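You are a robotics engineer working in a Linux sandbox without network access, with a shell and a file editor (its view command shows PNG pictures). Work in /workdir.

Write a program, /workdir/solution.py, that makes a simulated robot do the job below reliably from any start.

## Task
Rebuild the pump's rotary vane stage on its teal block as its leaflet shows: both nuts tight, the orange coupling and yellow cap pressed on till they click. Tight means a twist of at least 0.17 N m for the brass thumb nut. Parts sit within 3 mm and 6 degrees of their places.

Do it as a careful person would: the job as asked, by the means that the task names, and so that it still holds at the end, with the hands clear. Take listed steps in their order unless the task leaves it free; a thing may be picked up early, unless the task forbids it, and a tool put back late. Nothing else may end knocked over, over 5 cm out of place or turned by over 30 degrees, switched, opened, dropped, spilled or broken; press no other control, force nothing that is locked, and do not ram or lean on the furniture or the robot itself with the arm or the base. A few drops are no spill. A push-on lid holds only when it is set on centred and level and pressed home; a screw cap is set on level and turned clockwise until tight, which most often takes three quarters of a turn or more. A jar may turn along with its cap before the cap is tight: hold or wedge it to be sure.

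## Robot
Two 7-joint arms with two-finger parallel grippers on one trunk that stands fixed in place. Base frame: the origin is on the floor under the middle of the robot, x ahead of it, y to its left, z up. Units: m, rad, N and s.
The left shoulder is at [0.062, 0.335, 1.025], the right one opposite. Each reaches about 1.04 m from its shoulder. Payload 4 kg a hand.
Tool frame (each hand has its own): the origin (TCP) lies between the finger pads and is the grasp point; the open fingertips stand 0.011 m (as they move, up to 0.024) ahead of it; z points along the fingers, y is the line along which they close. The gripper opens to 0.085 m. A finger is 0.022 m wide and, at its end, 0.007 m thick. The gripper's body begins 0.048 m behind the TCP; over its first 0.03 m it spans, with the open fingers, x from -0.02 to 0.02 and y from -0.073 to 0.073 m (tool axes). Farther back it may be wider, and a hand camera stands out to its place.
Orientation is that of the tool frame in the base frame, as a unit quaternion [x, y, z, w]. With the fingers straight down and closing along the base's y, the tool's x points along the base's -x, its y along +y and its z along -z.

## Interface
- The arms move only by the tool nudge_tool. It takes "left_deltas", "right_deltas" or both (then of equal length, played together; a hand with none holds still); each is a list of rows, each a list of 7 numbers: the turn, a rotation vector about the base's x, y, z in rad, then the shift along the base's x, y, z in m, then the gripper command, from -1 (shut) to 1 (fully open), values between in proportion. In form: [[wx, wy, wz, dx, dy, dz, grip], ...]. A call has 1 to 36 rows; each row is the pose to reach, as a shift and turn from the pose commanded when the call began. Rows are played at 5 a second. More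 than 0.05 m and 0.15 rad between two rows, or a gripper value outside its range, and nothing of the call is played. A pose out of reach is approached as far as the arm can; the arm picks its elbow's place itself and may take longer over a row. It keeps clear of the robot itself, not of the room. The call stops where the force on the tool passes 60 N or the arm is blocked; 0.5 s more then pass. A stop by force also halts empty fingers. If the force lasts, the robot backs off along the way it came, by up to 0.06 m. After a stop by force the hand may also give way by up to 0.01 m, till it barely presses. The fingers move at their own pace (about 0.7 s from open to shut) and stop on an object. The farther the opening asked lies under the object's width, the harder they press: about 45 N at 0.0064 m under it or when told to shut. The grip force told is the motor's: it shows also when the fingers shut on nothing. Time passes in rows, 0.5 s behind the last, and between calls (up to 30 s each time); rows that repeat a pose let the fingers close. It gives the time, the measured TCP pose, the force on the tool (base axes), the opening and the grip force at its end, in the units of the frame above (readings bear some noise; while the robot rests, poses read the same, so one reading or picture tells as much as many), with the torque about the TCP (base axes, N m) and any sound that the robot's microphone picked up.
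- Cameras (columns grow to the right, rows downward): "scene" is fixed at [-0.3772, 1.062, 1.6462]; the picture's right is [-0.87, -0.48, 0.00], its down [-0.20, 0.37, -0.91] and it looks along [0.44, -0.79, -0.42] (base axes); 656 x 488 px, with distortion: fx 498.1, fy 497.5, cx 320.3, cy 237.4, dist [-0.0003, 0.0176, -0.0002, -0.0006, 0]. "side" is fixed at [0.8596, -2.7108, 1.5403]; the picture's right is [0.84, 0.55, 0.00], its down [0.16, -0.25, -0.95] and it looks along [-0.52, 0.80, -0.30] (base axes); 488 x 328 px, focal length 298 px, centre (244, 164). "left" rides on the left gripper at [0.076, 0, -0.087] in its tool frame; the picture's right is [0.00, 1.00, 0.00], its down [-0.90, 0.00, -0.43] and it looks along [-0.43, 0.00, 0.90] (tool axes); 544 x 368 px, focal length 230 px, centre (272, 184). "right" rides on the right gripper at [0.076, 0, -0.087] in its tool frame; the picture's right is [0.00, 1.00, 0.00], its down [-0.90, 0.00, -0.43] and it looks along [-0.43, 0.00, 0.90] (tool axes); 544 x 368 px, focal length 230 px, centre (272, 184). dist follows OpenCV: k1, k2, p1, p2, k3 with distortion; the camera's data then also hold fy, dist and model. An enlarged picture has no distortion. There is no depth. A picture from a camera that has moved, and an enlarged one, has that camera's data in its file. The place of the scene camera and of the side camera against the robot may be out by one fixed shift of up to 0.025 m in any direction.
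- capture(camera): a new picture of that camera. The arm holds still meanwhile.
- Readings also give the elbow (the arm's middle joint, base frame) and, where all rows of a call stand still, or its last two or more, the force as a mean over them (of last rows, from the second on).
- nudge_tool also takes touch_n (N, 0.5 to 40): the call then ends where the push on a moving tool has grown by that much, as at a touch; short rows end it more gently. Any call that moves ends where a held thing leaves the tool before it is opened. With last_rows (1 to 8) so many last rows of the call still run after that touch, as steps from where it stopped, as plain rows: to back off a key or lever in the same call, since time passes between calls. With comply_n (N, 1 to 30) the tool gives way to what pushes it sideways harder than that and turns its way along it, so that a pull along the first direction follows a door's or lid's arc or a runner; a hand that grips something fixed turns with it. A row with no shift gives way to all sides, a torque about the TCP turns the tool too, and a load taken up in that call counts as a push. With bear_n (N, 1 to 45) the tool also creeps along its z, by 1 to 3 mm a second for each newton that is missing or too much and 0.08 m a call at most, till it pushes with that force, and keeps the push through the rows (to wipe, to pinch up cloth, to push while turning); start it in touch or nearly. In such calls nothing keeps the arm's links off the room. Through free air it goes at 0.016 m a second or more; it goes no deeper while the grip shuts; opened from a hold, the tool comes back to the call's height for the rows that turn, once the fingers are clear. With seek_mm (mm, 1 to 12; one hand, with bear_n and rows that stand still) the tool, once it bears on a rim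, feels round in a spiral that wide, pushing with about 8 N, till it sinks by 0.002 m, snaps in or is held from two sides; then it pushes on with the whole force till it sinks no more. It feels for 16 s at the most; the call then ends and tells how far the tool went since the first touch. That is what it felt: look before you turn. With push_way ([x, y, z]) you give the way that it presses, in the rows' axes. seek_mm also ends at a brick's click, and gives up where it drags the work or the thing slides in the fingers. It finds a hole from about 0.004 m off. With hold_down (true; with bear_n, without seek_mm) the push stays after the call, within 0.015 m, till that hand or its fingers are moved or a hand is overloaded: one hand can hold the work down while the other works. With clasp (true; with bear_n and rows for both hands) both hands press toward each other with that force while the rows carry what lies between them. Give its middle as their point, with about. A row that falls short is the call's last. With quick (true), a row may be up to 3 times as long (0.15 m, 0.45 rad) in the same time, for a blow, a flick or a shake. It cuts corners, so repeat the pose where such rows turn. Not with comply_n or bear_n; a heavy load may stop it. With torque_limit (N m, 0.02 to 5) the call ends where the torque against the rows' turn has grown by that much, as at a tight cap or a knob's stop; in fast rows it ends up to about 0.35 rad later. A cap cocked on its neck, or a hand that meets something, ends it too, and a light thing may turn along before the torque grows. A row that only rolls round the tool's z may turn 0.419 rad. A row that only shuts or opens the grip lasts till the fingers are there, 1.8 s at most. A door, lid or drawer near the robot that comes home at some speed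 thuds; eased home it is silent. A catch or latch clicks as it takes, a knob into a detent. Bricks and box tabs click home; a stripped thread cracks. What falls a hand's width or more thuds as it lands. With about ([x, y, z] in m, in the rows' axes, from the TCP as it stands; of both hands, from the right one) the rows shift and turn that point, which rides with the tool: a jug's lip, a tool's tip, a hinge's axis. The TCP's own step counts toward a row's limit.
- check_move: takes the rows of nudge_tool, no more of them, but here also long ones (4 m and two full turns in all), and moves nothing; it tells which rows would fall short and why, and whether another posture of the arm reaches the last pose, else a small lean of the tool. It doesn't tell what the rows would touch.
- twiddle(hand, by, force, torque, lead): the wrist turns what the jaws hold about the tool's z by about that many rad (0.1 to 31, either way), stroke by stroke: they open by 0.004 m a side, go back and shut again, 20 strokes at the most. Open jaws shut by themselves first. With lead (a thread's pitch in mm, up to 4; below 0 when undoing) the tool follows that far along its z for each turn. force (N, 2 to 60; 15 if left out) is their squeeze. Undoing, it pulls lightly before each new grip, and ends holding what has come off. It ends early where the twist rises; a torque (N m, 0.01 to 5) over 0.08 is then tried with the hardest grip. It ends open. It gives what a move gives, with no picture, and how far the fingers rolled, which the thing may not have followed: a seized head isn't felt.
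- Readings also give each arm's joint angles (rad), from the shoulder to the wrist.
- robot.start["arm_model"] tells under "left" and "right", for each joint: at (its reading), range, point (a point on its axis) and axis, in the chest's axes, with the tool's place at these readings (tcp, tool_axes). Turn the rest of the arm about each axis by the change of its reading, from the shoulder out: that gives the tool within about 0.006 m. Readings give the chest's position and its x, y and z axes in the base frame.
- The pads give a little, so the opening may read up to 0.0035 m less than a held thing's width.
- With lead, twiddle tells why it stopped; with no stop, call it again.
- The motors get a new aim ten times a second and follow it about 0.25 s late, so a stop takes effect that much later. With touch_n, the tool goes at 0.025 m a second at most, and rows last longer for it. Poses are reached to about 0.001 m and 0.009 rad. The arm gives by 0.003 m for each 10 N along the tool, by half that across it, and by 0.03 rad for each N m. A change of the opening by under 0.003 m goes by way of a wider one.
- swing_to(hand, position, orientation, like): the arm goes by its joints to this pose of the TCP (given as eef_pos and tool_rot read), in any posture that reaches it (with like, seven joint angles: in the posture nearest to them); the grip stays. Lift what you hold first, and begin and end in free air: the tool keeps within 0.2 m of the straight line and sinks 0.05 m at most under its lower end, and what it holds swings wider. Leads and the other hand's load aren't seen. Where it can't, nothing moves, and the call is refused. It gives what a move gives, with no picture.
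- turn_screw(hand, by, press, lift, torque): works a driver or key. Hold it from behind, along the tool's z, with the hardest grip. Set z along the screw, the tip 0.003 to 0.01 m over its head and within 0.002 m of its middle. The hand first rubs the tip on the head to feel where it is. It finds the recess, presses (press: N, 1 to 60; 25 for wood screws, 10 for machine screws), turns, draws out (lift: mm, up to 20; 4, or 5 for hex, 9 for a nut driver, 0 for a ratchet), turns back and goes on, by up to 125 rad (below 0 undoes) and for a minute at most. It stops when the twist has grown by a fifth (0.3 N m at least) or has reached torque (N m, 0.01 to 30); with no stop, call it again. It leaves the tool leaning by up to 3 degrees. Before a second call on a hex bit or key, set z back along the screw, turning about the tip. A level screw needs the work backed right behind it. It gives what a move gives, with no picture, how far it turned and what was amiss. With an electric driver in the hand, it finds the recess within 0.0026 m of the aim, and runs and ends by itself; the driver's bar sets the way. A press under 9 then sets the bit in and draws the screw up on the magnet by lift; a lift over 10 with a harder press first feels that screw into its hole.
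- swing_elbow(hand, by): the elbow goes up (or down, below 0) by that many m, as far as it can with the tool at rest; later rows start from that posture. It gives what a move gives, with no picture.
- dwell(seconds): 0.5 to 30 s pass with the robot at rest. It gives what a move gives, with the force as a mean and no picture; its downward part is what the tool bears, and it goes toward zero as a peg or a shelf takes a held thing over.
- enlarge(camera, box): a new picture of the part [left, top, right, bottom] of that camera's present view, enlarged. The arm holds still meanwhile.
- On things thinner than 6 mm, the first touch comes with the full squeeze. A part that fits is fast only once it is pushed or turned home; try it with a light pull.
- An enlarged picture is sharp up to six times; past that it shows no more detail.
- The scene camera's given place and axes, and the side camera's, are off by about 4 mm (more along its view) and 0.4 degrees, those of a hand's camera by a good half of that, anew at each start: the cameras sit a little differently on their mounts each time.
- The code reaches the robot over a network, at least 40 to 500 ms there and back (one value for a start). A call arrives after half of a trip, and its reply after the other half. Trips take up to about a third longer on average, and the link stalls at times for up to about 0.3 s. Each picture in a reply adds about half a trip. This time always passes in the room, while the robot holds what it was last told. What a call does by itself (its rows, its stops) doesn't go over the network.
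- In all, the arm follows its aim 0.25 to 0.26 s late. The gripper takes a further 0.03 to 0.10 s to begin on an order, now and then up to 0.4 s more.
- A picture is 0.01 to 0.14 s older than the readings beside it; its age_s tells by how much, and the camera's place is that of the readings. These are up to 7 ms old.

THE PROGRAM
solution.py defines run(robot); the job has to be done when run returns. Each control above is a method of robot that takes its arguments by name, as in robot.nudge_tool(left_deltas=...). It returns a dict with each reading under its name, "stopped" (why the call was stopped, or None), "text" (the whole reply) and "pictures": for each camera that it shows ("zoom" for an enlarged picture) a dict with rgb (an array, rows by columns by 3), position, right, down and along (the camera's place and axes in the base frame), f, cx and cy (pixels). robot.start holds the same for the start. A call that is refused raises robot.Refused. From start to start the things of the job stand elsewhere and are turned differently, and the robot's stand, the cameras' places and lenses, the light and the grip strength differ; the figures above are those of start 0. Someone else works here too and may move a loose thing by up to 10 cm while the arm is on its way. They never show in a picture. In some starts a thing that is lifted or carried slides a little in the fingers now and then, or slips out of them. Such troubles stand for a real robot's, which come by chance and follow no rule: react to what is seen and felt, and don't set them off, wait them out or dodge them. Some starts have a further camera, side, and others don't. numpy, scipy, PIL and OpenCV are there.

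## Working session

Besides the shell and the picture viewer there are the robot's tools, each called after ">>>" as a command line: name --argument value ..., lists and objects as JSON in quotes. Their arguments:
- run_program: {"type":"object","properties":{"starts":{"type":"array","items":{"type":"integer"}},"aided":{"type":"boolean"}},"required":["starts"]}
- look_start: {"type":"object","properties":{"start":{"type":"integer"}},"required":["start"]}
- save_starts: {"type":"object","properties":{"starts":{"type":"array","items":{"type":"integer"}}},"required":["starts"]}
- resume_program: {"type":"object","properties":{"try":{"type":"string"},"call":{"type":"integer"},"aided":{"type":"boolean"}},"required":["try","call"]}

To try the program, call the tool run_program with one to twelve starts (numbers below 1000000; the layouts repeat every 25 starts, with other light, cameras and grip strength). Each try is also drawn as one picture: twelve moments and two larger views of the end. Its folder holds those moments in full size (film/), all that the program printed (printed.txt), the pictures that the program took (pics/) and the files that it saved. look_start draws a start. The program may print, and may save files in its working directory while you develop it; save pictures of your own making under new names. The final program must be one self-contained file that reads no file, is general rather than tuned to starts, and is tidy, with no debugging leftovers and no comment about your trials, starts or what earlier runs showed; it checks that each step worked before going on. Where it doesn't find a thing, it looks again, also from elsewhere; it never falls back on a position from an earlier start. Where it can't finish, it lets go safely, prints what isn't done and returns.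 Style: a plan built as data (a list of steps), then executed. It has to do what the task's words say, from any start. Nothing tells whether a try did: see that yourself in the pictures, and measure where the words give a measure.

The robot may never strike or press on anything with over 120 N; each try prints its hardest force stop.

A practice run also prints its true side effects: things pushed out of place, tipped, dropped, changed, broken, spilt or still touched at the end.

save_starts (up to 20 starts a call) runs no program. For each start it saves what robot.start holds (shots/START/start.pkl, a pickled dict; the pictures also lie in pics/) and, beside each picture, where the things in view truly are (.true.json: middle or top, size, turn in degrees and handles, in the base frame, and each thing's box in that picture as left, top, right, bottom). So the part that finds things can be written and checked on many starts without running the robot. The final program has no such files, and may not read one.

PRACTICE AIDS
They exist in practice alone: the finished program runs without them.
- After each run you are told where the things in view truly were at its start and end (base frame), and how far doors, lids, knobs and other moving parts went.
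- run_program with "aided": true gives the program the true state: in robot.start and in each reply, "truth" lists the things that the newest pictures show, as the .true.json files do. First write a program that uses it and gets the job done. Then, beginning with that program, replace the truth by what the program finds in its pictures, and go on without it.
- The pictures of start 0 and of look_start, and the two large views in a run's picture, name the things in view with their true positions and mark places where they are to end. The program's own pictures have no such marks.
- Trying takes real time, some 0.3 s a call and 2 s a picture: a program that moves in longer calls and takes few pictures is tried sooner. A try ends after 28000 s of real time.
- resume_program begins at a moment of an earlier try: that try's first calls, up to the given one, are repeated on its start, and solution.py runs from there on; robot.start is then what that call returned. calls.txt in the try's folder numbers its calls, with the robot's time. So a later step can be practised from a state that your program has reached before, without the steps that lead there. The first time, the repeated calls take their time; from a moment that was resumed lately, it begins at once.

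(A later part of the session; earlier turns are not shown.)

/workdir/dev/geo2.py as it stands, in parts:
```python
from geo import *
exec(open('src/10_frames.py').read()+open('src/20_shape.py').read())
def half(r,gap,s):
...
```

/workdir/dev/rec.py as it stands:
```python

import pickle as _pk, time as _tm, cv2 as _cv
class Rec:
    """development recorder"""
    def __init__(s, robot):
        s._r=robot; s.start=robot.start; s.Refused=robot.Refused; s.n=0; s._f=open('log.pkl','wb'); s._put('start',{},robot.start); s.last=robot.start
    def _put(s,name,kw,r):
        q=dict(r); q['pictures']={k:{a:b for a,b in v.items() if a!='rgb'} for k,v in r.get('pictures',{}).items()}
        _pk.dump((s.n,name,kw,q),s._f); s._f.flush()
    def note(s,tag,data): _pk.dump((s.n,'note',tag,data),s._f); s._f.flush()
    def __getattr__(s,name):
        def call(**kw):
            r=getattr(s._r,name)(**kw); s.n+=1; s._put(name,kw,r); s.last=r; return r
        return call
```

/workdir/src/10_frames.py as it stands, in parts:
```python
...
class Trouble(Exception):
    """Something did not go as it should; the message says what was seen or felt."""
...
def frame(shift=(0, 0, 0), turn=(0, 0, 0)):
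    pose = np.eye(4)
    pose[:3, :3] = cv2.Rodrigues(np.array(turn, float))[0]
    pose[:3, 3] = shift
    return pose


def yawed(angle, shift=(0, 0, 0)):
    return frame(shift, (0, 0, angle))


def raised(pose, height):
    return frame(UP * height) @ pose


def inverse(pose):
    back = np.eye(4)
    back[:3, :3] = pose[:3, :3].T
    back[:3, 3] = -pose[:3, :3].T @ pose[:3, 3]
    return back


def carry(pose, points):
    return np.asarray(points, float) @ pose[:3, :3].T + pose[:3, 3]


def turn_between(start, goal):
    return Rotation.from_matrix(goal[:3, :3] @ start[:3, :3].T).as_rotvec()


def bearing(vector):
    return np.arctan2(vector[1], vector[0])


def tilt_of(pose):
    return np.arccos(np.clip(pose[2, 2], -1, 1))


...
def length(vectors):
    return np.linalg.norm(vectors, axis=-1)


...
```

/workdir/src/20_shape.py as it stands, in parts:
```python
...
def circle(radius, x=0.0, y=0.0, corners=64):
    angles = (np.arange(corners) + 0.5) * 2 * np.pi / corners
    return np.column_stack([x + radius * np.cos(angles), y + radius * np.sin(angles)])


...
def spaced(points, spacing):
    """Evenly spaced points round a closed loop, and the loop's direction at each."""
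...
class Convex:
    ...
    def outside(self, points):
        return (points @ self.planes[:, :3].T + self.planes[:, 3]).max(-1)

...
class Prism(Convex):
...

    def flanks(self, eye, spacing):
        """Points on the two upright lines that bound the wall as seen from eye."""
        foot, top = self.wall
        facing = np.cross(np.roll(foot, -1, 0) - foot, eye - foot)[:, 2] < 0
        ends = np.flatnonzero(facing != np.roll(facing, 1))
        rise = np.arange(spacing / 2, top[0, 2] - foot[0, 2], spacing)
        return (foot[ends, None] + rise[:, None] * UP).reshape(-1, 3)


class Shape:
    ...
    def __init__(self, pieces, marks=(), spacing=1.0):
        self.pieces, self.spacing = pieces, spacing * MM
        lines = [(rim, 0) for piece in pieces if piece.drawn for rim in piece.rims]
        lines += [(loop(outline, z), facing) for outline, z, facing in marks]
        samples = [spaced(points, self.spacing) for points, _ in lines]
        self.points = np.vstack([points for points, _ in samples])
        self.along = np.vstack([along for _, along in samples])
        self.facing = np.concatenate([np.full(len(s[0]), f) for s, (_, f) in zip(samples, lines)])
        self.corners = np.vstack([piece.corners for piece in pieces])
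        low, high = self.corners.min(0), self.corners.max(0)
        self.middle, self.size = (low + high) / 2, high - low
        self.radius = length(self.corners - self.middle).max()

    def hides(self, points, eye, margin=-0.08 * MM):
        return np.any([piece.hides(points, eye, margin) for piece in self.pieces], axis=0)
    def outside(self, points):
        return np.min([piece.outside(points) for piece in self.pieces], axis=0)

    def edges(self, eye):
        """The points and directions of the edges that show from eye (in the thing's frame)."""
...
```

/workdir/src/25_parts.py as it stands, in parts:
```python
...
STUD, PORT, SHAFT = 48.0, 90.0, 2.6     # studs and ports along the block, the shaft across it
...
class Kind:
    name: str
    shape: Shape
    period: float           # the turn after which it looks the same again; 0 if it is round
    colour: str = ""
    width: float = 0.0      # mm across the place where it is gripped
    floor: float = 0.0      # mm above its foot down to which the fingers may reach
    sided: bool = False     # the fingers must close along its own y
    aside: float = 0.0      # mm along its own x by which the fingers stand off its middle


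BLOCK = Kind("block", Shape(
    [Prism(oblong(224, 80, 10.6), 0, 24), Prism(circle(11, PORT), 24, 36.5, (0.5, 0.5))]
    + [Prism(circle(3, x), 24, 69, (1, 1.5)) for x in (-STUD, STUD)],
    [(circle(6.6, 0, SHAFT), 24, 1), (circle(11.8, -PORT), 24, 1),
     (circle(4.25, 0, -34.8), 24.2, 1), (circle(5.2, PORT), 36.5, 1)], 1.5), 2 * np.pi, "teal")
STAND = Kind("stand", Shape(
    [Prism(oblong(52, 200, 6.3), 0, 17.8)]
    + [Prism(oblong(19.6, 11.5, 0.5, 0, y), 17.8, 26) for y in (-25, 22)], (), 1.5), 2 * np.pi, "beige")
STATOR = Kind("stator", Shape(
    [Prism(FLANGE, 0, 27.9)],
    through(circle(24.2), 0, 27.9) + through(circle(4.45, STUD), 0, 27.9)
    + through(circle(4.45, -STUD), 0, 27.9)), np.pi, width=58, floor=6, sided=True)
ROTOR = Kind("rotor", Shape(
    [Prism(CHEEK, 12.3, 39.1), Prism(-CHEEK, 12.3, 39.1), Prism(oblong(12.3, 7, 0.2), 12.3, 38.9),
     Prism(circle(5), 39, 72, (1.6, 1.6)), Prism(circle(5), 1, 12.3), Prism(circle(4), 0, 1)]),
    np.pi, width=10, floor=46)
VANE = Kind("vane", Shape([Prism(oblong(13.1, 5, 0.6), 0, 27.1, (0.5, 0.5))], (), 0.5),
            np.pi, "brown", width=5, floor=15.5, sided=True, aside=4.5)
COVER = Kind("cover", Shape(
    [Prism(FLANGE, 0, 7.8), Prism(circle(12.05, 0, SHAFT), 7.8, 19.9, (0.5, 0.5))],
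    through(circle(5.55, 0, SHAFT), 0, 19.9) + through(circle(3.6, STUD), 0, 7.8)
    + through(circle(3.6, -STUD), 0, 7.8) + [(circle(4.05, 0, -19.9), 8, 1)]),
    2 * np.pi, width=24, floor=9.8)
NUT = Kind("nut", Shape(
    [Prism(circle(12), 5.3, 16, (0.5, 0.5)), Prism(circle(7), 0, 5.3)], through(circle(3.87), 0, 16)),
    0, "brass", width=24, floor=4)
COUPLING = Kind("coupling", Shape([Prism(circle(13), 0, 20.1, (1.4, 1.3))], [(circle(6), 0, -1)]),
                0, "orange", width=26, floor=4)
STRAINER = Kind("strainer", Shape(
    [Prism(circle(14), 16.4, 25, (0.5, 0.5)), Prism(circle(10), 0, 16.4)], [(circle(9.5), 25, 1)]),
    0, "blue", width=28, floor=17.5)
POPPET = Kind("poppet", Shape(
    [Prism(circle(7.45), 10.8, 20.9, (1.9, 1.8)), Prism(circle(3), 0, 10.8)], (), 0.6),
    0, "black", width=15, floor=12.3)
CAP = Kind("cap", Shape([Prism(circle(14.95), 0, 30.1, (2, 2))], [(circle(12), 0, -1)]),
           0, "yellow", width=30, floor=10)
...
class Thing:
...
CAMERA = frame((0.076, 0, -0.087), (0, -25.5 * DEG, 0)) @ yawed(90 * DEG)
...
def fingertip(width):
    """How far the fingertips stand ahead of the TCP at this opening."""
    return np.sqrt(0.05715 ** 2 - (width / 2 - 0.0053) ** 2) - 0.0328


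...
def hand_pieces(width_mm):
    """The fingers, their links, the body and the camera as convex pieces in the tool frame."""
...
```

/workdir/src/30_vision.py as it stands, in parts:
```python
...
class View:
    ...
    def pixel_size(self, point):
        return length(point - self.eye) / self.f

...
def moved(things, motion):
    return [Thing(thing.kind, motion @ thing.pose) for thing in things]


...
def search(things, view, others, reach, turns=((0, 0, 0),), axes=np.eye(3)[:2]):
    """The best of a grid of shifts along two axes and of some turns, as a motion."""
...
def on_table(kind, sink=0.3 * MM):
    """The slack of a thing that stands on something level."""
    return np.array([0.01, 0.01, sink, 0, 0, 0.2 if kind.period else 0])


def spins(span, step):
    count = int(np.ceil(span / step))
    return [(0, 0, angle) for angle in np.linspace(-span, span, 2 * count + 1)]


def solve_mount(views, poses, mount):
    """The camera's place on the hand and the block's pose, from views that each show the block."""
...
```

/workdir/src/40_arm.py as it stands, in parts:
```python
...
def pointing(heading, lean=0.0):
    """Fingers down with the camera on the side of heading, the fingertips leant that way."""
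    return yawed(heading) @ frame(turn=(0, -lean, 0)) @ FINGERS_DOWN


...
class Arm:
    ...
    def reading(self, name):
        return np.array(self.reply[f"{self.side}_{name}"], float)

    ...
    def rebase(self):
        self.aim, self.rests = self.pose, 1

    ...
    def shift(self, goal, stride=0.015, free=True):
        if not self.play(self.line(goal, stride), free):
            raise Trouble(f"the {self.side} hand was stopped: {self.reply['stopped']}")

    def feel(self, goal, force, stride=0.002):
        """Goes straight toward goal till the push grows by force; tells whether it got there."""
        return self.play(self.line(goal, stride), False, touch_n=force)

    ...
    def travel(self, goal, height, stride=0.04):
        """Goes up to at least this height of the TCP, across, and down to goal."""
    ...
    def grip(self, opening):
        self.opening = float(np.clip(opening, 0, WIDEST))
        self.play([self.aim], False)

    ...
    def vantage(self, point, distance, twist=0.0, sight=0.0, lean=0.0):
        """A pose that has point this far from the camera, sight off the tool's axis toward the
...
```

```bash
cd /workdir; python3 - <<'E'
s=open('src/20_shape.py').read()
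s=s.replace("""        self.radius = length(self.corners - self.middle).max()
""","""        self.radius = length(self.corners - self.middle).max()
        self.cloud = np.vstack([piece.cloud() for piece in pieces])
""")
s=s.replace("""    def flanks(self""","""    def cloud(self):
        \"\"\"Points all over the wall.\"\"\"
        height = self.rims[-1][0, 2] - self.rims[0][0, 2]
        levels = np.linspace(0, height, 2 + int(height / 0.01))
        return (spaced(self.rims[0], 2 * MM)[0][::2, None] + levels[:, None] * UP).reshape(-1, 3)

    def flanks(self""")
open('src/20_shape.py','w').write(s)
s=open('src/25_parts.py').read()
s=s.replace("""stand off its middle
""","""stand off its middle
    hub: float = 0.0        # mm along its own y to the axis of the place where it is gripped
""").replace("width=24, floor=9.8)","width=24, floor=9.8, hub=SHAFT)")
open('src/25_parts.py','w').write(s)
E
cat > src/50_job.py <<'E'

# ---------------------------------------------------------------------------- the job

def seat(x, y, z):
    return frame(np.array([x, y, z]) * MM)


class Job:
    def __init__(self, robot):
        self.robot = robot
        self.arms = [Arm(robot, side) for side in ("left", "right")]
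        self.table = 0.74
        self.things = []
        self.block = None

    def others(self, *things):
        return [t for t in self.things if t not in things and t.pose is not None]

    def near(self, things, reach=0.06):
        return [t for t in self.others(*things) if any(
            length(t.middle - u.middle) < t.kind.shape.radius + u.kind.shape.radius + reach for u in things)]

    @property
    def assembly(self):
        return [self.block] + [t for t in self.things if t.fitted]

    def park(self, arm):
        if not arm.parked:
            away = arm.sign * 35 * DEG
            place = arm.shoulder + (0.34 * np.cos(away), 0.34 * np.sin(away), 0.03)
            arm.travel(frame(place) @ pointing(away), self.table + 0.25)
            arm.parked = True

    def go(self, arm, goal, below=0.025):
        for other in self.arms:
            if other is not arm:
                self.park(other)
        short = length((goal - arm.aim)[:2, 3]) < 0.02 and length(turn_between(arm.aim, goal)) < 0.2
        arm.travel(goal, 0 if short else self.table + 0.115 + below)

    def frame_of(self, things, margin):
        corners = np.vstack([carry(t.pose, t.kind.shape.corners) for t in things])
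        return np.vstack([corners + np.array([x, y, 0]) * margin for x in (-1, 1) for y in (-1, 1)])

    def fit(self, things, views, reach, span, others=None, sink=0.3 * MM):
        kind = things[0].kind
        others = self.near(things) if others is None else others
        step = max(reach / 14, 1.5 * views[-1].pixel_size(things[0].middle))
        turns = spins(span if kind.period else 0, 1.5 * step / kind.shape.radius)
        motion = search(things, views[-1], others, reach, turns)
        return refine(things, views, others, motion, on_table(kind, sink))

    def accept(self, things, fit):
        for thing in things:
            thing.pose = fit.motion @ thing.pose

    def calibrate(self, arm):
        views, poses = [], []
        turns = [(-90, 0, 10), (-45, 25, 22), (0, 0, 0), (45, -15, 20), (90, 0, 10)]
        if arm.twist(arm.aim) > 0:
            turns.reverse()
        for twist, lean, sight in turns:
            pose = arm.vantage(self.block.middle, 0.25, twist * DEG, sight * DEG, lean * DEG)
            if pose is None:
                continue
            self.go(arm, pose)
            things = moved(self.assembly, np.eye(4))
            others = self.near(self.assembly)
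            view = arm.view(self.frame_of(things, 0.008))
            fit = self.fit(things, [view], 0.012, 3 * DEG, others, 4 * MM)
            self.accept(things, fit)
            views.append(view)
            poses.append((things, others))
        arm.mount, pose, miss = solve_mount(views, poses, arm.mount)
        d = inverse(CAMERA) @ arm.mount
        print("CAL", arm.side, d[:3, 3] / MM, turn_between(np.eye(4), d) / MM, pose[:3, 3], bearing(pose[:, 0]) / DEG, miss)
        self.accept(self.assembly, Fit(pose @ inverse(self.block.pose)))
        arm.calibrated = True

    def room(self, ignored):
        things = self.others(*ignored)
        cloud = np.vstack([carry(t.pose, t.kind.shape.cloud) for t in things])

        def clearance(tool, width):
            pieces = hand_pieces(round(width / MM))
            points = carry(inverse(tool), cloud[length(cloud - tool[:3, 3]) < 0.16])
            tips = carry(tool, np.vstack([piece.corners for piece in pieces[:2]]))
            gaps = [piece.outside(points).min(initial=1.0) for piece in pieces]
            gaps += [t.kind.shape.outside(carry(inverse(t.pose), tips)).min() for t in things
                     if length(t.middle - tool[:3, 3]) < t.kind.shape.radius + 0.06]
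            return min(gaps)
        return clearance

    def grasps(self, thing):
        kind = thing.kind
        yaw = bearing(thing.pose[:, 0])
        axis = carry(thing.pose, np.array([0, kind.hub, kind.floor]) * MM)
        for turn, lean, side in product(np.arange(0, 360, 180 if kind.sided else 15) * DEG,
                                        np.array([0, 8, -8, 16, -16, 24, -24, 32, -32, 40]) * DEG,
                                        (-1, 1) if kind.aside else (0,)):
            tool = pointing(yaw + turn, lean)
            off = side * kind.aside if kind.aside else 8 * np.sin(lean)
            rise = (5 if kind.aside else 11) * abs(np.sin(lean))
            tip = axis + carry(yawed(yaw + turn), np.array([off, 0, rise]) * MM)
            tool[:3, 3] = tip - fingertip(kind.width * MM) * tool[:3, 2]
            yield tool, abs(lean) * (2 if lean > 0 else 3)

    def setting(self, arm, thing, hold, places, clearance, limit=np.inf):
        kind = thing.kind
        turns = np.arange(0, 2 * np.pi - 0.01, kind.period or 15 * DEG)
        goals = [place @ yawed(turn) for place in places for turn in turns]
        back = inverse(hold)
        ranked = sorted(((max(arm.strain(g @ back), arm.strain(raised(g @ back, 0.06))), k) for k, g in enumerate(goals)))
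        best = (limit, None)
        for strain, k in ranked:
            if strain >= best[0]:
                break
            gap = clearance(raised(goals[k] @ back, 0.017 if kind is VANE else 0.003), (kind.width + 8) * MM)
            gap = min(gap, clearance(raised(goals[k] @ back, 0.017 if kind is VANE else 0.003), kind.width * MM))
            cost = strain + (np.inf if gap < 1 * MM else max(0, 1 - gap / (4 * MM)))
            if cost < best[0]:
                best = cost, goals[k]
        return best

    def choose(self, thing, places, arms, upright=False):
        clearance = self.room([thing])
        options = sorted(((cost + max(arm.strain(tool), arm.strain(raised(tool, 0.06))) + 0.15 * arm.parked, k, j, arm, tool)
                          for k, (tool, cost) in enumerate(self.grasps(thing)) for j, arm in enumerate(arms)
                          if not (upright and cost)), key=lambda o: o[0])
        best = (np.inf, None, None)
        for cost, _, _, arm, tool in options:
            if cost >= best[0]:
                break
            gap = clearance(raised(tool, 0.005), (thing.kind.width + 14) * MM)
            if gap < 2 * MM:
                continue
            cost += max(0, 1 - gap / (6 * MM))
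            more, goal = self.setting(arm, thing, inverse(tool) @ thing.pose, places, clearance, best[0] - cost)
            if goal is not None:
                best = cost + more, arm, inverse(thing.pose) @ tool
        print("CHOOSE", thing.kind.name, best[0], best[1] and best[1].side, best[1] and (best[1].twist(thing.pose @ best[2]) / DEG, 180 - tilt_of(best[2]) / DEG))
        return best[1:]

    def pick(self, thing, places, upright=False):
        kind = thing.kind
        arm, grasp = self.choose(thing, places, self.arms, upright)
        if not arm.calibrated:
            self.calibrate(arm)
        arm.opening = (kind.width + 14) * MM
        self.go(arm, arm.vantage(thing.middle, 0.22, arm.twist(thing.pose @ grasp), 5 * DEG))
        views = [arm.view(self.frame_of([thing], 0.012))]
        self.accept([thing], self.fit([thing], views, 0.008, 6 * DEG))
        hover = (kind.shape.size[2] - kind.floor * MM) + 0.012
        arm.travel(raised(thing.pose @ grasp, hover), thing.pose[2, 3] + 0.12)
        views.append(arm.view(self.frame_of([thing], 0.006)))
        self.accept([thing], self.fit([thing], views, 0.002, 1 * DEG, sink=1 * MM))
        arm.shift(raised(thing.pose @ grasp, hover - 0.008))
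        if not arm.feel(thing.pose @ grasp, 6, 0.005):
            raise Trouble("touched")
        arm.grip(0)
        print("GRIP", arm.width, arm.reading("gripper_force"), arm.force)
        view = arm.view(self.frame_of([thing], 0.006))
        self.accept([thing], self.fit([thing], [view], 0.002, 2 * DEG))
        hold = inverse(view.tool) @ thing.pose
        print("HOLD", carry(hold, (0, kind.hub * MM, kind.floor * MM)) / MM)
        arm.shift(raised(arm.aim, 0.025), 0.005)
        return arm, hold

    def in_hand(self, arm, thing, hold):
        thing.pose = arm.pose @ hold
        view = arm.view(self.frame_of([thing], 0.008))
        thing.pose = view.tool @ hold
        axes = view.tool[:3, :3]
        fit = refine([thing], [view], self.near([thing]), np.eye(4), np.array([1 * MM, 0.3 * MM, 1 * MM, 0.005, 0.03, 0.03 if thing.kind.period else 0]), axes)
        print("INHAND", axes.T @ (carry(fit.motion, thing.middle) - thing.middle) / MM, axes.T @ turn_between(np.eye(4), fit.motion) / DEG, fit.quality, arm.width, arm.force)
        return hold

    def place(self, arm, thing, hold, place, entry, short=0.0, force=5):
        _, goal = self.setting(arm, thing, hold, [self.block.pose @ place], self.room([thing]))
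        place = inverse(self.block.pose) @ goal
        below = arm.pose[2, 3] - (arm.pose @ hold)[2, 3]
        self.go(arm, raised(goal @ inverse(hold), entry + 0.02), below)
        hold = self.in_hand(arm, thing, hold)
        view = arm.view(self.frame_of(self.assembly, 0.004))
        self.accept(self.assembly, self.fit(self.assembly, [view], 0.003, 1 * DEG, sink=1 * MM))
        tool = self.block.pose @ place @ inverse(hold)
        for height in (0.012, 0.007, 0.003):
            arm.shift(raised(tool, entry + height))
            print("   err", (arm.pose - raised(tool, entry + height))[:3, 3] / MM, turn_between(tool, arm.pose) / DEG)
        for k in range(4):
            done = arm.feel(raised(tool, short - 0.0015), force)
            print("DOWN", done, (arm.pose - tool)[:3, 3] / MM, arm.force, arm.reading("torque"), [l for l in arm.reply["text"].split("\n") if "sound" in l or "click" in l])
            if (arm.pose - tool)[2, 3] < short + 0.001:
                break
        thing.pose, thing.fitted = self.block.pose @ place, True
        return tool

    def release(self, arm, thing):
        arm.grip((thing.kind.width + 8) * MM)
        arm.shift(raised(arm.aim, 0.04), 0.01)
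        self.go(arm, arm.vantage(thing.middle, 0.2, arm.twist(arm.aim), 15 * DEG))
        view = arm.view(self.frame_of([thing], 0.012))
        self.fit([thing], [view], 0.002, 2 * DEG, sink=2 * MM)

E
cat > dev/hooks.py <<'E'

# ---- development hooks
import os as _os
np.set_printoptions(precision=2, suppress=True, linewidth=200)
_NAMES={'pump block':BLOCK,'pump stator':STATOR,'slotted rotor':ROTOR,'pump vane':VANE,'stator cover':COVER,'inlet strainer':STRAINER,'exhaust poppet':POPPET,'brass thumb nut':NUT,'drive coupling':COUPLING,'exhaust cap':CAP,'rotor stand':STAND}
_refine=refine; _ROB=[None]; _CNT=[0]
def refine(things, views, others, motion, *a, **k):
    fit=_refine(things, views, others, motion, *a, **k)
    v=views[-1]; im=np.clip(v.rgb,0,255).astype(np.uint8).copy(); m=moved(things,fit.motion)
    for u in v.edges(m,others)[1]: cv2.circle(im,tuple(int(c) for c in np.round(u)),0,(0,255,0),-1)
    _CNT[0]+=1; n=_ROB[0].n if _ROB[0] else 0
    cv2.putText(im,f'{_CNT[0]} c{n} {things[0].kind.name} {fit.quality:.2f}',(5,20),0,0.6,(255,0,255),2)
    cv2.imwrite(f'fit_{_CNT[0]:03d}.jpg',im[:,:,::-1],[cv2.IMWRITE_JPEG_QUALITY,92])
    print(f'  fit{_CNT[0]} c{n}',things[0].kind.name,(m[0].middle-things[0].middle)/MM,turn_between(np.eye(4),fit.motion)/DEG,f'q={fit.quality:.2f} z={m[0].pose[2,3]/MM:.2f}')
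    return fit
def truth_things(job, robot):
    for t in robot.start['truth']:
        if t['name'] in _NAMES:
            job.things.append(Thing(_NAMES[t['name']],yawed(t['yaw']*DEG,(*t['centre'][:2],t['foot_top_z'][0]))))
    job.block=[t for t in job.things if t.kind is BLOCK][0]
E
cat > dev/exp1.py <<'E'
def run(robot):
    robot=Rec(robot); _ROB[0]=robot
    job=Job(robot); truth_things(job,robot)
    def get(k): return [t for t in job.things if t.kind is k and not t.fitted][0]
    def txt(arm): print('   TXT',[l for l in arm.reply['text'].split('\n') if not l.startswith(('left_','right_','chest'))], arm.force, arm.reading('torque'))
    for kind,place,entry in [(STATOR,seat(0,0,24),45),(ROTOR,seat(0,SHAFT,12),41),(VANE,seat(14,SHAFT,24),28),(VANE,seat(-14,SHAFT,24),28),(COVER,seat(0,0,52),32),(NUT,seat(48,0,60),9),(NUT,seat(-48,0,60),9),(COUPLING,seat(0,SHAFT,73),11),(STRAINER,seat(-90,0,8),16),(POPPET,seat(90,0,26),11),(CAP,seat(90,0,24),24)]:
        t=get(kind); print('=====',kind.name,robot.n)
        arm,hold=job.pick(t,[job.block.pose@place],kind is NUT)
        tool=job.place(arm,t,hold,place,entry*MM,0.0165 if kind is VANE else 0)
        if kind is NUT:
            for k in range(3):
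                arm.call('twiddle',hand=arm.side,by=25,force=20,torque=0.25,lead=1.0); txt(arm); print((arm.pose-tool)[:3,3]/MM); arm.rebase(); arm.opening=arm.width
                if arm.reply['stopped']: break
        if kind in (COUPLING,CAP):
            for f in (10,10,10):
                arm.feel(raised(arm.aim,-0.012),f,0.001); txt(arm); print((arm.pose-tool)[:3,3]/MM)
        job.release(arm,t)
E
cat > dev/fm.py <<'E'
import sys,glob,cv2,numpy as np
d=sorted(glob.glob(f'/workdir/runs/{int(sys.argv[1]):03d}_*'))[0]; idx=list(eval(sys.argv[2])); nc=int(sys.argv[3]) if len(sys.argv)>3 else 3
w=min(544,1632//nc)
ims=[cv2.resize(cv2.imread(f'{d}/fit_{i:03d}.jpg'),(w,w*368//544),interpolation=cv2.INTER_AREA) for i in idx]
while len(ims)%nc: ims.append(ims[0]*0)
cv2.imwrite('/workdir/dev/m.png',np.vstack([np.hstack(ims[i:i+nc]) for i in range(0,len(ims),nc)]))
E
cat src/*.py dev/rec.py dev/hooks.py dev/exp1.py > solution.py; python3 solution.py
```

```text
(no output)
```

>>> run_program --starts '[5]' --aided true

```text
start 5: the program crashed; ended at 597 s after 180 calls; force stops 0; side effects: none; picture: runs/008_start5/film.png
truly, at the start (base frame, m): pump block middle [0.539, -0.284, 0.775], turned -63.0 degrees; pump stator middle [0.516, -0.046, 0.754], turned -35.0 degrees; slotted rotor middle [0.613, -0.506, 0.782], turned -104.0 degrees; pump vane middle [0.517, -0.483, 0.771], turned -104.0 degrees; pump vane middle [0.562, -0.494, 0.771], turned -104.0 degrees; stator cover middle [0.334, -0.405, 0.75], turned -19.0 degrees; inlet strainer middle [0.338, -0.251, 0.752], turned -41.0 degrees; exhaust poppet middle [0.469, -0.471, 0.757], turned -104.0 degrees; brass thumb nut middle [0.423, -0.124, 0.748], turned 95.0 degrees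; brass thumb nut middle [0.405, -0.05, 0.748], turned -110.0 degrees; drive coupling middle [0.279, -0.212, 0.75], turned -64.0 degrees; exhaust cap middle [0.407, -0.25, 0.755], turned 144.0 degrees; funnel cup middle [0.45, -0.585, 0.774], turned -90.0 degrees; rotor stand middle [0.541, -0.488, 0.753], turned -104.0 degrees; rotary vane stage leaflet middle [0.801, -0.271, 0.873], turned -87.0 degrees; side-arm flask middle [0.542, -0.653, 0.792], turned 60.0 degrees
truly, at the end (base frame, m): pump block middle [0.539, -0.284, 0.775], turned -63.0 degrees; pump stator middle [0.539, -0.284, 0.778], turned -63.0 degrees; slotted rotor middle [0.542, -0.283, 0.788], turned -62.0 degrees; pump vane middle [0.535, -0.27, 0.777], turned -61.0 degrees; stator cover middle [0.54, -0.284, 0.802], turned -63.0 degrees; inlet strainer middle [0.338, -0.251, 0.752], turned -41.0 degrees; brass thumb nut middle [0.561, -0.326, 0.808], turned 59.0 degrees; brass thumb nut middle [0.517, -0.241, 0.808], turned -178.0 degrees; drive coupling middle [0.279, -0.212, 0.75], turned -64.0 degrees; exhaust cap middle [0.407, -0.25, 0.755], turned 144.0 degrees; rotor stand middle [0.541, -0.488, 0.753], turned -104.0 degrees; rotary vane stage leaflet middle [0.801, -0.271, 0.873], turned -87.0 degrees; funnel cup middle [0.45, -0.585, 0.774], turned -90.0 degrees; side-arm flask middle [0.542, -0.653, 0.792], turned 60.0 degrees
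lled: 15.708', 'strokes: 6'] [-0.2 -0.7 -0.1] [0.04 0.01 0.02]
[-1.66 -0.36  0.43]
   TXT ['t: 392.3', 'fingers rolled: 5.603', 'strokes: 4', 'stopped: the twist at the wrist rose to the torque asked for'] [-0.1  0.1  0.8] [0.01 0.   0.01]
[-0.86  0.04 -0.57]
  fit46 c155 nut [-0.51  0.16 -0.59] [0. 0. 0.] q=0.83 z=799.40
===== nut 155
CHOOSE nut 3.2148605926319174e-05 right (np.float64(0.9292886474734319), np.float64(0.0))
  fit47 c158 nut [ 1.73 -0.92 -0.07] [0. 0. 0.] q=0.87 z=739.93
  fit48 c160 nut [-0.07  0.01 -0.3 ] [0. 0. 0.] q=0.95 z=739.62
GRIP 0.0242 34.0 [ 0.   0.3 -0.2]
  fit49 c164 nut [-0.36  0.68 -0.04] [0. 0. 0.] q=0.93 z=739.58
HOLD [ 1.26  0.36 23.75]
  fit50 c167 nut [-0.12 -0.03 -0.14] [0.04 0.16 0.  ] q=0.93 z=828.84
INHAND [-0.12 -0.03  0.14] [ 0.11 -0.12  0.  ] 0.9333333333333333 0.0242 [-0.6  0.1 -0.7]
  fit51 c168 block [-0.07  0.05 -0.69] [ 0.   0.  -0.1] q=0.92 z=739.30
   err [0.29 0.23 0.46] [ 0.05 -0.18 -0.06]
   err [ 0.89 -0.87  0.26] [ 0.02 -0.07 -0.06]
   err [1.19 0.53 0.16] [ 0.05 -0.18 -0.06]
DOWN False [0.89 0.13 8.56] [ 0.4  0.2 -0.2] [-0.01 -0.03  0.  ] []
DOWN False [ 0.79 -0.17  5.76] [-0.5  0.1  0.2] [-0.01 -0.03  0.  ] []
DOWN False [ 0.89 -0.17  5.76] [0.  0.4 1.2] [0.01 0.02 0.  ] []
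DOWN False [0.89 0.33 5.76] [-0.4  0.   0. ] [-0.01 -0.02 -0.01] []
   TXT ['t: 486.7', 'fingers rolled: 16.581', 'strokes: 6'] [-0.5  0.8 -0.8] [ 0.01 -0.01 -0.02]
[1.19 0.53 3.06]
   TXT ['t: 556.5', 'fingers rolled: 15.708', 'strokes: 6'] [-0.2 -0.8 -0.1] [ 0.03  0.   -0.01]
[0.79 0.53 1.26]
   TXT ['t: 593.8', 'fingers rolled: 5.445', 'strokes: 4', 'stopped: the twist at the wrist rose to the torque asked for'] [ 0.6 -0.2 -0.5] [ 0.   -0.01  0.01]
[0.89 0.63 1.26]
Traceback (most recent call last):
  File "solution.py", line 956, in run
    job.release(arm,t)
    ~~~~~~~~~~~^^^^^^^
  File "solution.py", line 902, in release
    self.go(arm, arm.vantage(thing.middle, 0.2, arm.twist(arm.aim), 15 * DEG))
    ~~~~~~~^^^^^^^^^^^^^^^^^^^^^^^^^^^^^^^^^^^^^^^^^^^^^^^^^^^^^^^^^^^^^^^^^^^
  File "solution.py", line 739, in go
    short = length((goal - arm.aim)[:2, 3]) < 0.02 and length(turn_between(arm.aim, goal)) < 0.2
                    ~~~~~^~~~~~~~~
TypeError: unsupported operand type(s) for -: 'NoneType' and 'float'
```

```bash
cd /workdir; grep -v "err" runs/008_start5/printed.txt | cut -c1-330 | head -120
```

```text
===== stator 0
CHOOSE stator 0.13536213211249756 right (np.float64(-66.92057936522131), np.float64(0.0))
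  fit1 c4 block [ 1.52  2.81 -2.12] [0.   0.   0.33] q=0.92 z=737.88
  fit2 c6 block [ 0.43  1.82 -3.13] [0.   0.   0.37] q=0.89 z=736.87
  fit3 c8 block [-1.51 -0.07 -2.24] [0.   0.   0.33] q=0.93 z=737.76
  fit4 c10 block [-0.69 -2.44 -1.22] [0.   0.   0.27] q=0.96 z=738.78
  fit5 c12 block [ 1.42 -3.48 -2.06] [0.   0.   0.33] q=0.84 z=737.94
CAL right [ 0.82 -1.57 -3.03] [ 1.25 -3.    3.85] [ 0.54 -0.28  0.74] -62.944391476795396 0.19723057303177116
  fit6 c14 stator [ 1.25 -0.81 -0.29] [ 0.    0.   -0.45] q=0.99 z=739.71
  fit7 c16 stator [-0.07  0.17 -0.82] [ 0.    0.   -0.01] q=0.99 z=738.89
GRIP 0.058 32.9 [-1.4  1.2  1.9]
  fit8 c20 stator [ 0.31 -1.16  0.12] [ 0.    0.   -0.59] q=0.97 z=739.02
HOLD [ 1.    0.18 19.37]
  fit9 c23 stator [ 0.03 -0.2   0.16] [ 0.15 -0.05  0.07] q=0.97 z=828.80
INHAND [ 0.19  0.07 -0.16] [ 0.11 -0.11 -0.07] 0.9714964370546318 0.058 [-0.6  0.2 -6. ]
  fit10 c24 block [ 0.12 -0.07  0.08] [ 0.    0.   -0.01] q=0.98 z=739.89
DOWN False [-0.12  0.07 11.45] [-0.6  0.5 -5.5] [0.02 0.   0.  ] []
DOWN False [-0.02  0.07  6.55] [ 0.3  0.8 -5. ] [0.01 0.02 0.  ] []
DOWN False [-0.02  0.17  4.65] [-0.1  1.5 -5.9] [ 0.   -0.01  0.  ] []
DOWN True [-0.02  0.07 -0.15] [-0.3 -0.2 -6.6] [-0.05 -0.01  0.  ] []
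  fit11 c35 stator [-0.06 -0.37 -1.05] [0.  0.  0.2] q=1.00 z=762.84
===== rotor 35
CHOOSE rotor 0.002440051836362317 right (np.float64(-11.34260463354265), np.float64(1.2074182791366184e-06))
  fit12 c37 rotor [ 0.89 -0.9  -0.21] [0.   0.   0.08] q=0.90 z=745.79
  fit13 c39 rotor [-0.08 -0.09 -0.57] [0.   0.   0.01] q=0.91 z=745.22
GRIP 0.01 33.9 [-0.4  0.3  0.6]
  fit14 c43 rotor [0.07 0.2  0.02] [ 0.    0.   -0.62] q=0.88 z=745.24
HOLD [-0.17  0.13 24.96]
  fit15 c46 rotor [-0.01 -0.03  0.17] [-0.01  0.32  0.23] q=0.90 z=812.64
INHAND [-0.02  0.03 -0.17] [ 0.06 -0.31 -0.23] 0.8988326848249028 0.01 [-0.2  0.1 -2.4]
  fit16 c47 block [ 0.06 -0.3  -0.11] [0.   0.   0.03] q=0.95 z=739.77
DOWN True [ 0.25 -0.1  -0.02] [-1.4 -0.3  2.5] [0.07 0.01 0.01] []
  fit17 c55 rotor [ 0.    0.05 -0.31] [0.  0.  3.2] q=0.95 z=751.46
===== vane 55
CHOOSE vane 0.657325000143518 right (np.float64(-84.95305134026269), np.float64(1.7075472840133443e-06))
  fit18 c57 vane [ 0.79 -0.69 -0.04] [ 0.   0.  -0.2] q=0.97 z=757.96
  fit19 c59 vane [-0.12  0.02 -0.06] [0.  0.  0.2] q=0.91 z=757.91
GRIP 0.0047 31.2 [-0.3  0.2 -1.2]
  fit20 c63 vane [ 0.49 -0.27 -0.  ] [0.   0.   0.15] q=0.64 z=757.90
HOLD [-4.83  0.2  23.93]
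  fit21 c66 vane [-0.25  0.39 -0.24] [ 1.03  0.6  -0.41] q=0.74 z=811.36
INHAND [-0.46  0.05  0.24] [-0.08 -1.19  0.41] 0.7435897435897436 0.0047 [-0.8 -0.5 -0.9]
  fit22 c67 block [-0.3   0.31 -0.31] [ 0.    0.   -0.04] q=0.94 z=739.46
DOWN True [ 0.06 -0.82 15.01] [ 0.  -0.3  0.5] [ 0.04 -0.02  0.01] []
  fit23 c75 vane [0. 0. 0.] [0. 0. 0.] q=0.00 z=763.46
===== vane 75
CHOOSE vane 0.6721387045823541 right (np.float64(-86.39210656449309), np.float64(1.7075472840133443e-06))
  fit24 c77 vane [ 1.23 -0.68 -0.03] [0.   0.   0.21] q=0.97 z=757.97
  fit25 c79 vane [ 0.06  0.09 -0.14] [0.   0.   0.04] q=0.93 z=757.83
GRIP 0.0048 31.0 [-0.7 -0.1  0.6]
  fit26 c83 vane [-0.06 -0.31  0.  ] [ 0.   0.  -2.6] q=0.63 z=757.83
HOLD [ 5.    0.75 24.38]
  fit27 c86 vane [ 0.21  0.16 -0.03] [-0.06 -0.    0.38] q=0.57 z=810.76
INHAND [-0.03 -0.26  0.03] [-0.03  0.05 -0.38] 0.5675675675675675 0.0048 [ 0.3 -0.3  0.5]
  fit28 c87 block [ 0.19 -0.15 -0.21] [0.   0.   0.04] q=0.94 z=739.25
DOWN True [-0.68 -0.13 15.97] [-0.4  0.7 -0.4] [0.01 0.01 0.01] []
  fit29 c95 vane [0. 0. 0.] [0. 0. 0.] q=0.00 z=763.25
===== cover 95
CHOOSE cover 1.0267561311414852 left (np.float64(41.933206579175184), np.float64(24.0))
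  fit30 c99 block [-1.58  1.63  0.26] [0.   0.   0.17] q=0.87 z=739.51
  fit31 c101 block [-1.97  1.18  0.5 ] [ 0.  0. -0.] q=0.86 z=739.75
  fit32 c103 block [-2.45  0.46  0.64] [0.   0.   0.04] q=0.86 z=739.88
  fit33 c105 block [-1.78 -0.03  0.69] [ 0.   0.  -0.1] q=0.89 z=739.94
  fit34 c107 block [-0.95 -0.2   1.9 ] [ 0.   0.  -0.1] q=0.89 z=741.15
CAL left [-0.63  0.86 -0.41] [ 4.03 -0.52 -3.98] [ 0.54 -0.28  0.74] -62.703261693781705 0.40548904061024166
  fit35 c109 cover [-0.45  0.16  0.11] [0.   0.   0.09] q=1.00 z=740.11
  fit36 c111 cover [-0.1   0.12  0.73] [0.   0.   0.02] q=0.89 z=740.84
GRIP 0.0232 33.8 [ 0.2 -0.6 -0.4]
  fit37 c115 cover [0.2  0.76 0.01] [0.   0.   0.09] q=0.91 z=740.85
HOLD [-4.96  0.   26.63]
  fit38 c118 cover [ 0.02 -0.01  0.05] [ 0.09  0.03 -0.03] q=0.86 z=844.63
INHAND [ 0.04 -0.01 -0.04] [-0.02 -0.1   0.02] 0.8635014836795252 0.0232 [ 0.1  0.2 -0.7]
  fit39 c119 block [-0.01  0.39  0.16] [ 0.    0.   -0.06] q=0.89 z=740.88
DOWN True [ 0.27 -0.21  0.02] [-0.3  0.3  0.9] [ 0.08  0.02 -0.1 ] []
  fit40 c127 cover [ 0.25 -0.3   0.53] [0.   0.   0.18] q=0.99 z=793.41
===== nut 127
CHOOSE nut 0.15056771053706444 right (np.float64(5.418611254390964), np.float64(8.537736562175269e-07))
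  fit41 c131 nut [ 1.41 -0.53 -0.09] [0. 0. 0.] q=0.84 z=739.91
  fit42 c133 nut [-0.04  0.01 -0.15] [0. 0. 0.] q=0.96 z=739.76
GRIP 0.0239 34.0 [-0.1  0.2 -0.1]
  fit43 c137 nut [-0.06 -0.95 -0.1 ] [0. 0. 0.] q=0.94 z=739.66
HOLD [-1.08  0.24 22.45]
  fit44 c140 nut [-0.41 -0.19 -0.45] [-0.21  0.58 -0.  ] q=0.93 z=828.59
INHAND [-0.45 -0.02  0.45] [ 0.08 -0.61  0.  ] 0.9293478260869565 0.0239 [ 0.2 -0.2 -0.8]
  fit45 c141 block [ 1.68 -1.27 -0.89] [ 0.    0.   -0.18] q=0.94 z=739.99
DOWN False [0.14 0.04 6.03] [ 0.9  0.3 -0.5] [ 0.02  0.02 -0.01] []
DOWN False [0.14 0.04 6.03] [-0.4  0.   0.7] [ 0.    0.   -0.01] []
DOWN False [0.14 0.04 6.03] [ 0.4 -0.5  0.7] [0.02 0.   0.02] []
DOWN False [0.14 0.04 5.93] [-0.9  0.   0. ] [0.   0.03 0.  ] []
   TXT ['t: 283.6', 'fingers rolled: 16.581', 'strokes: 6'] [0.5 0.1 0. ] [-0.04 -0.02  0.01]
[-0.86 -0.66  2.83]
   TXT ['t: 353.4', 'fingers rolled: 15.708', 'strokes: 6'] [-0.2 -0.7 -0.1] [0.04 0.01 0.02]
[-1.66 -0.36  0.43]
   TXT ['t: 392.3', 'fingers rolled: 5.603', 'strokes: 4', 'stopped: the twist at the wrist rose to the torque asked for'] [-0.1  0.1  0.8] [0.01 0.   0.01]
[-0.86  0.04 -0.57]
  fit46 c155 nut [-0.51  0.16 -0.59] [0. 0. 0.] q=0.83 z=799.40
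===== nut 155
CHOOSE nut 3.2148605926319174e-05 right (np.float64(0.9292886474734319), np.float64(0.0))
  fit47 c158 nut [ 1.73 -0.92 -0.07] [0. 0. 0.] q=0.87 z=739.93
  fit48 c160 nut [-0.07  0.01 -0.3 ] [0. 0. 0.] q=0.95 z=739.62
GRIP 0.0242 34.0 [ 0.   0.3 -0.2]
  fit49 c164 nut [-0.36  0.68 -0.04] [0. 0. 0.] q=0.93 z=739.58
HOLD [ 1.26  0.36 23.75]
  fit50 c167 nut [-0.12 -0.03 -0.14] [0.04 0.16 0.  ] q=0.93 z=828.84
INHAND [-0.12 -0.03  0.14] [ 0.11 -0.12  0.  ] 0.9333333333333333 0.0242 [-0.6  0.1 -0.7]
  fit51 c168 block [-0.07  0.05 -0.69] [ 0.   0.  -0.1] q=0.92 z=739.30
DOWN False [0.89 0.13 8.56] [ 0.4  0.2 -0.2] [-0.01 -0.03  0.  ] []
DOWN False [ 0.79 -0.17  5.76] [-0.5  0.1  0.2] [-0.01 -0.03  0.  ] []
DOWN False [ 0.89 -0.17  5.76] [0.  0.4 1.2] [0.01 0.02 0.  ] []
DOWN False [0.89 0.33 5.76] [-0.4  0.   0. ] [-0.01 -0.02 -0.01] []
   TXT ['t: 486.7', 'fingers rolled: 16.581', 'strokes: 6'] [-0.5  0.8 -0.8] [ 0.01 -0.01 -0.02]
[1.19 0.53 3.06]
   TXT ['t: 556.5', 'fingers rolled: 15.708', 'strokes: 6'] [-0.2 -0.8 -0.1] [ 0.03  0.   -0.01]
[0.79 0.53 1.26]
   TXT ['t: 593.8', 'fingers rolled: 5.445', 'strokes: 4', 'stopped: the twist at the wrist rose to the torque asked for'] [ 0.6 -0.2 -0.5] [ 0.   -0.01  0.01]
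[0.89 0.63 1.26]
Traceback (most recent call last):
```

```bash
cd /workdir; python3 dev/fm.py 8 "[9,10,15,17,20,21,22,23,27,38,44,46]"
```

```text
(no output)
```

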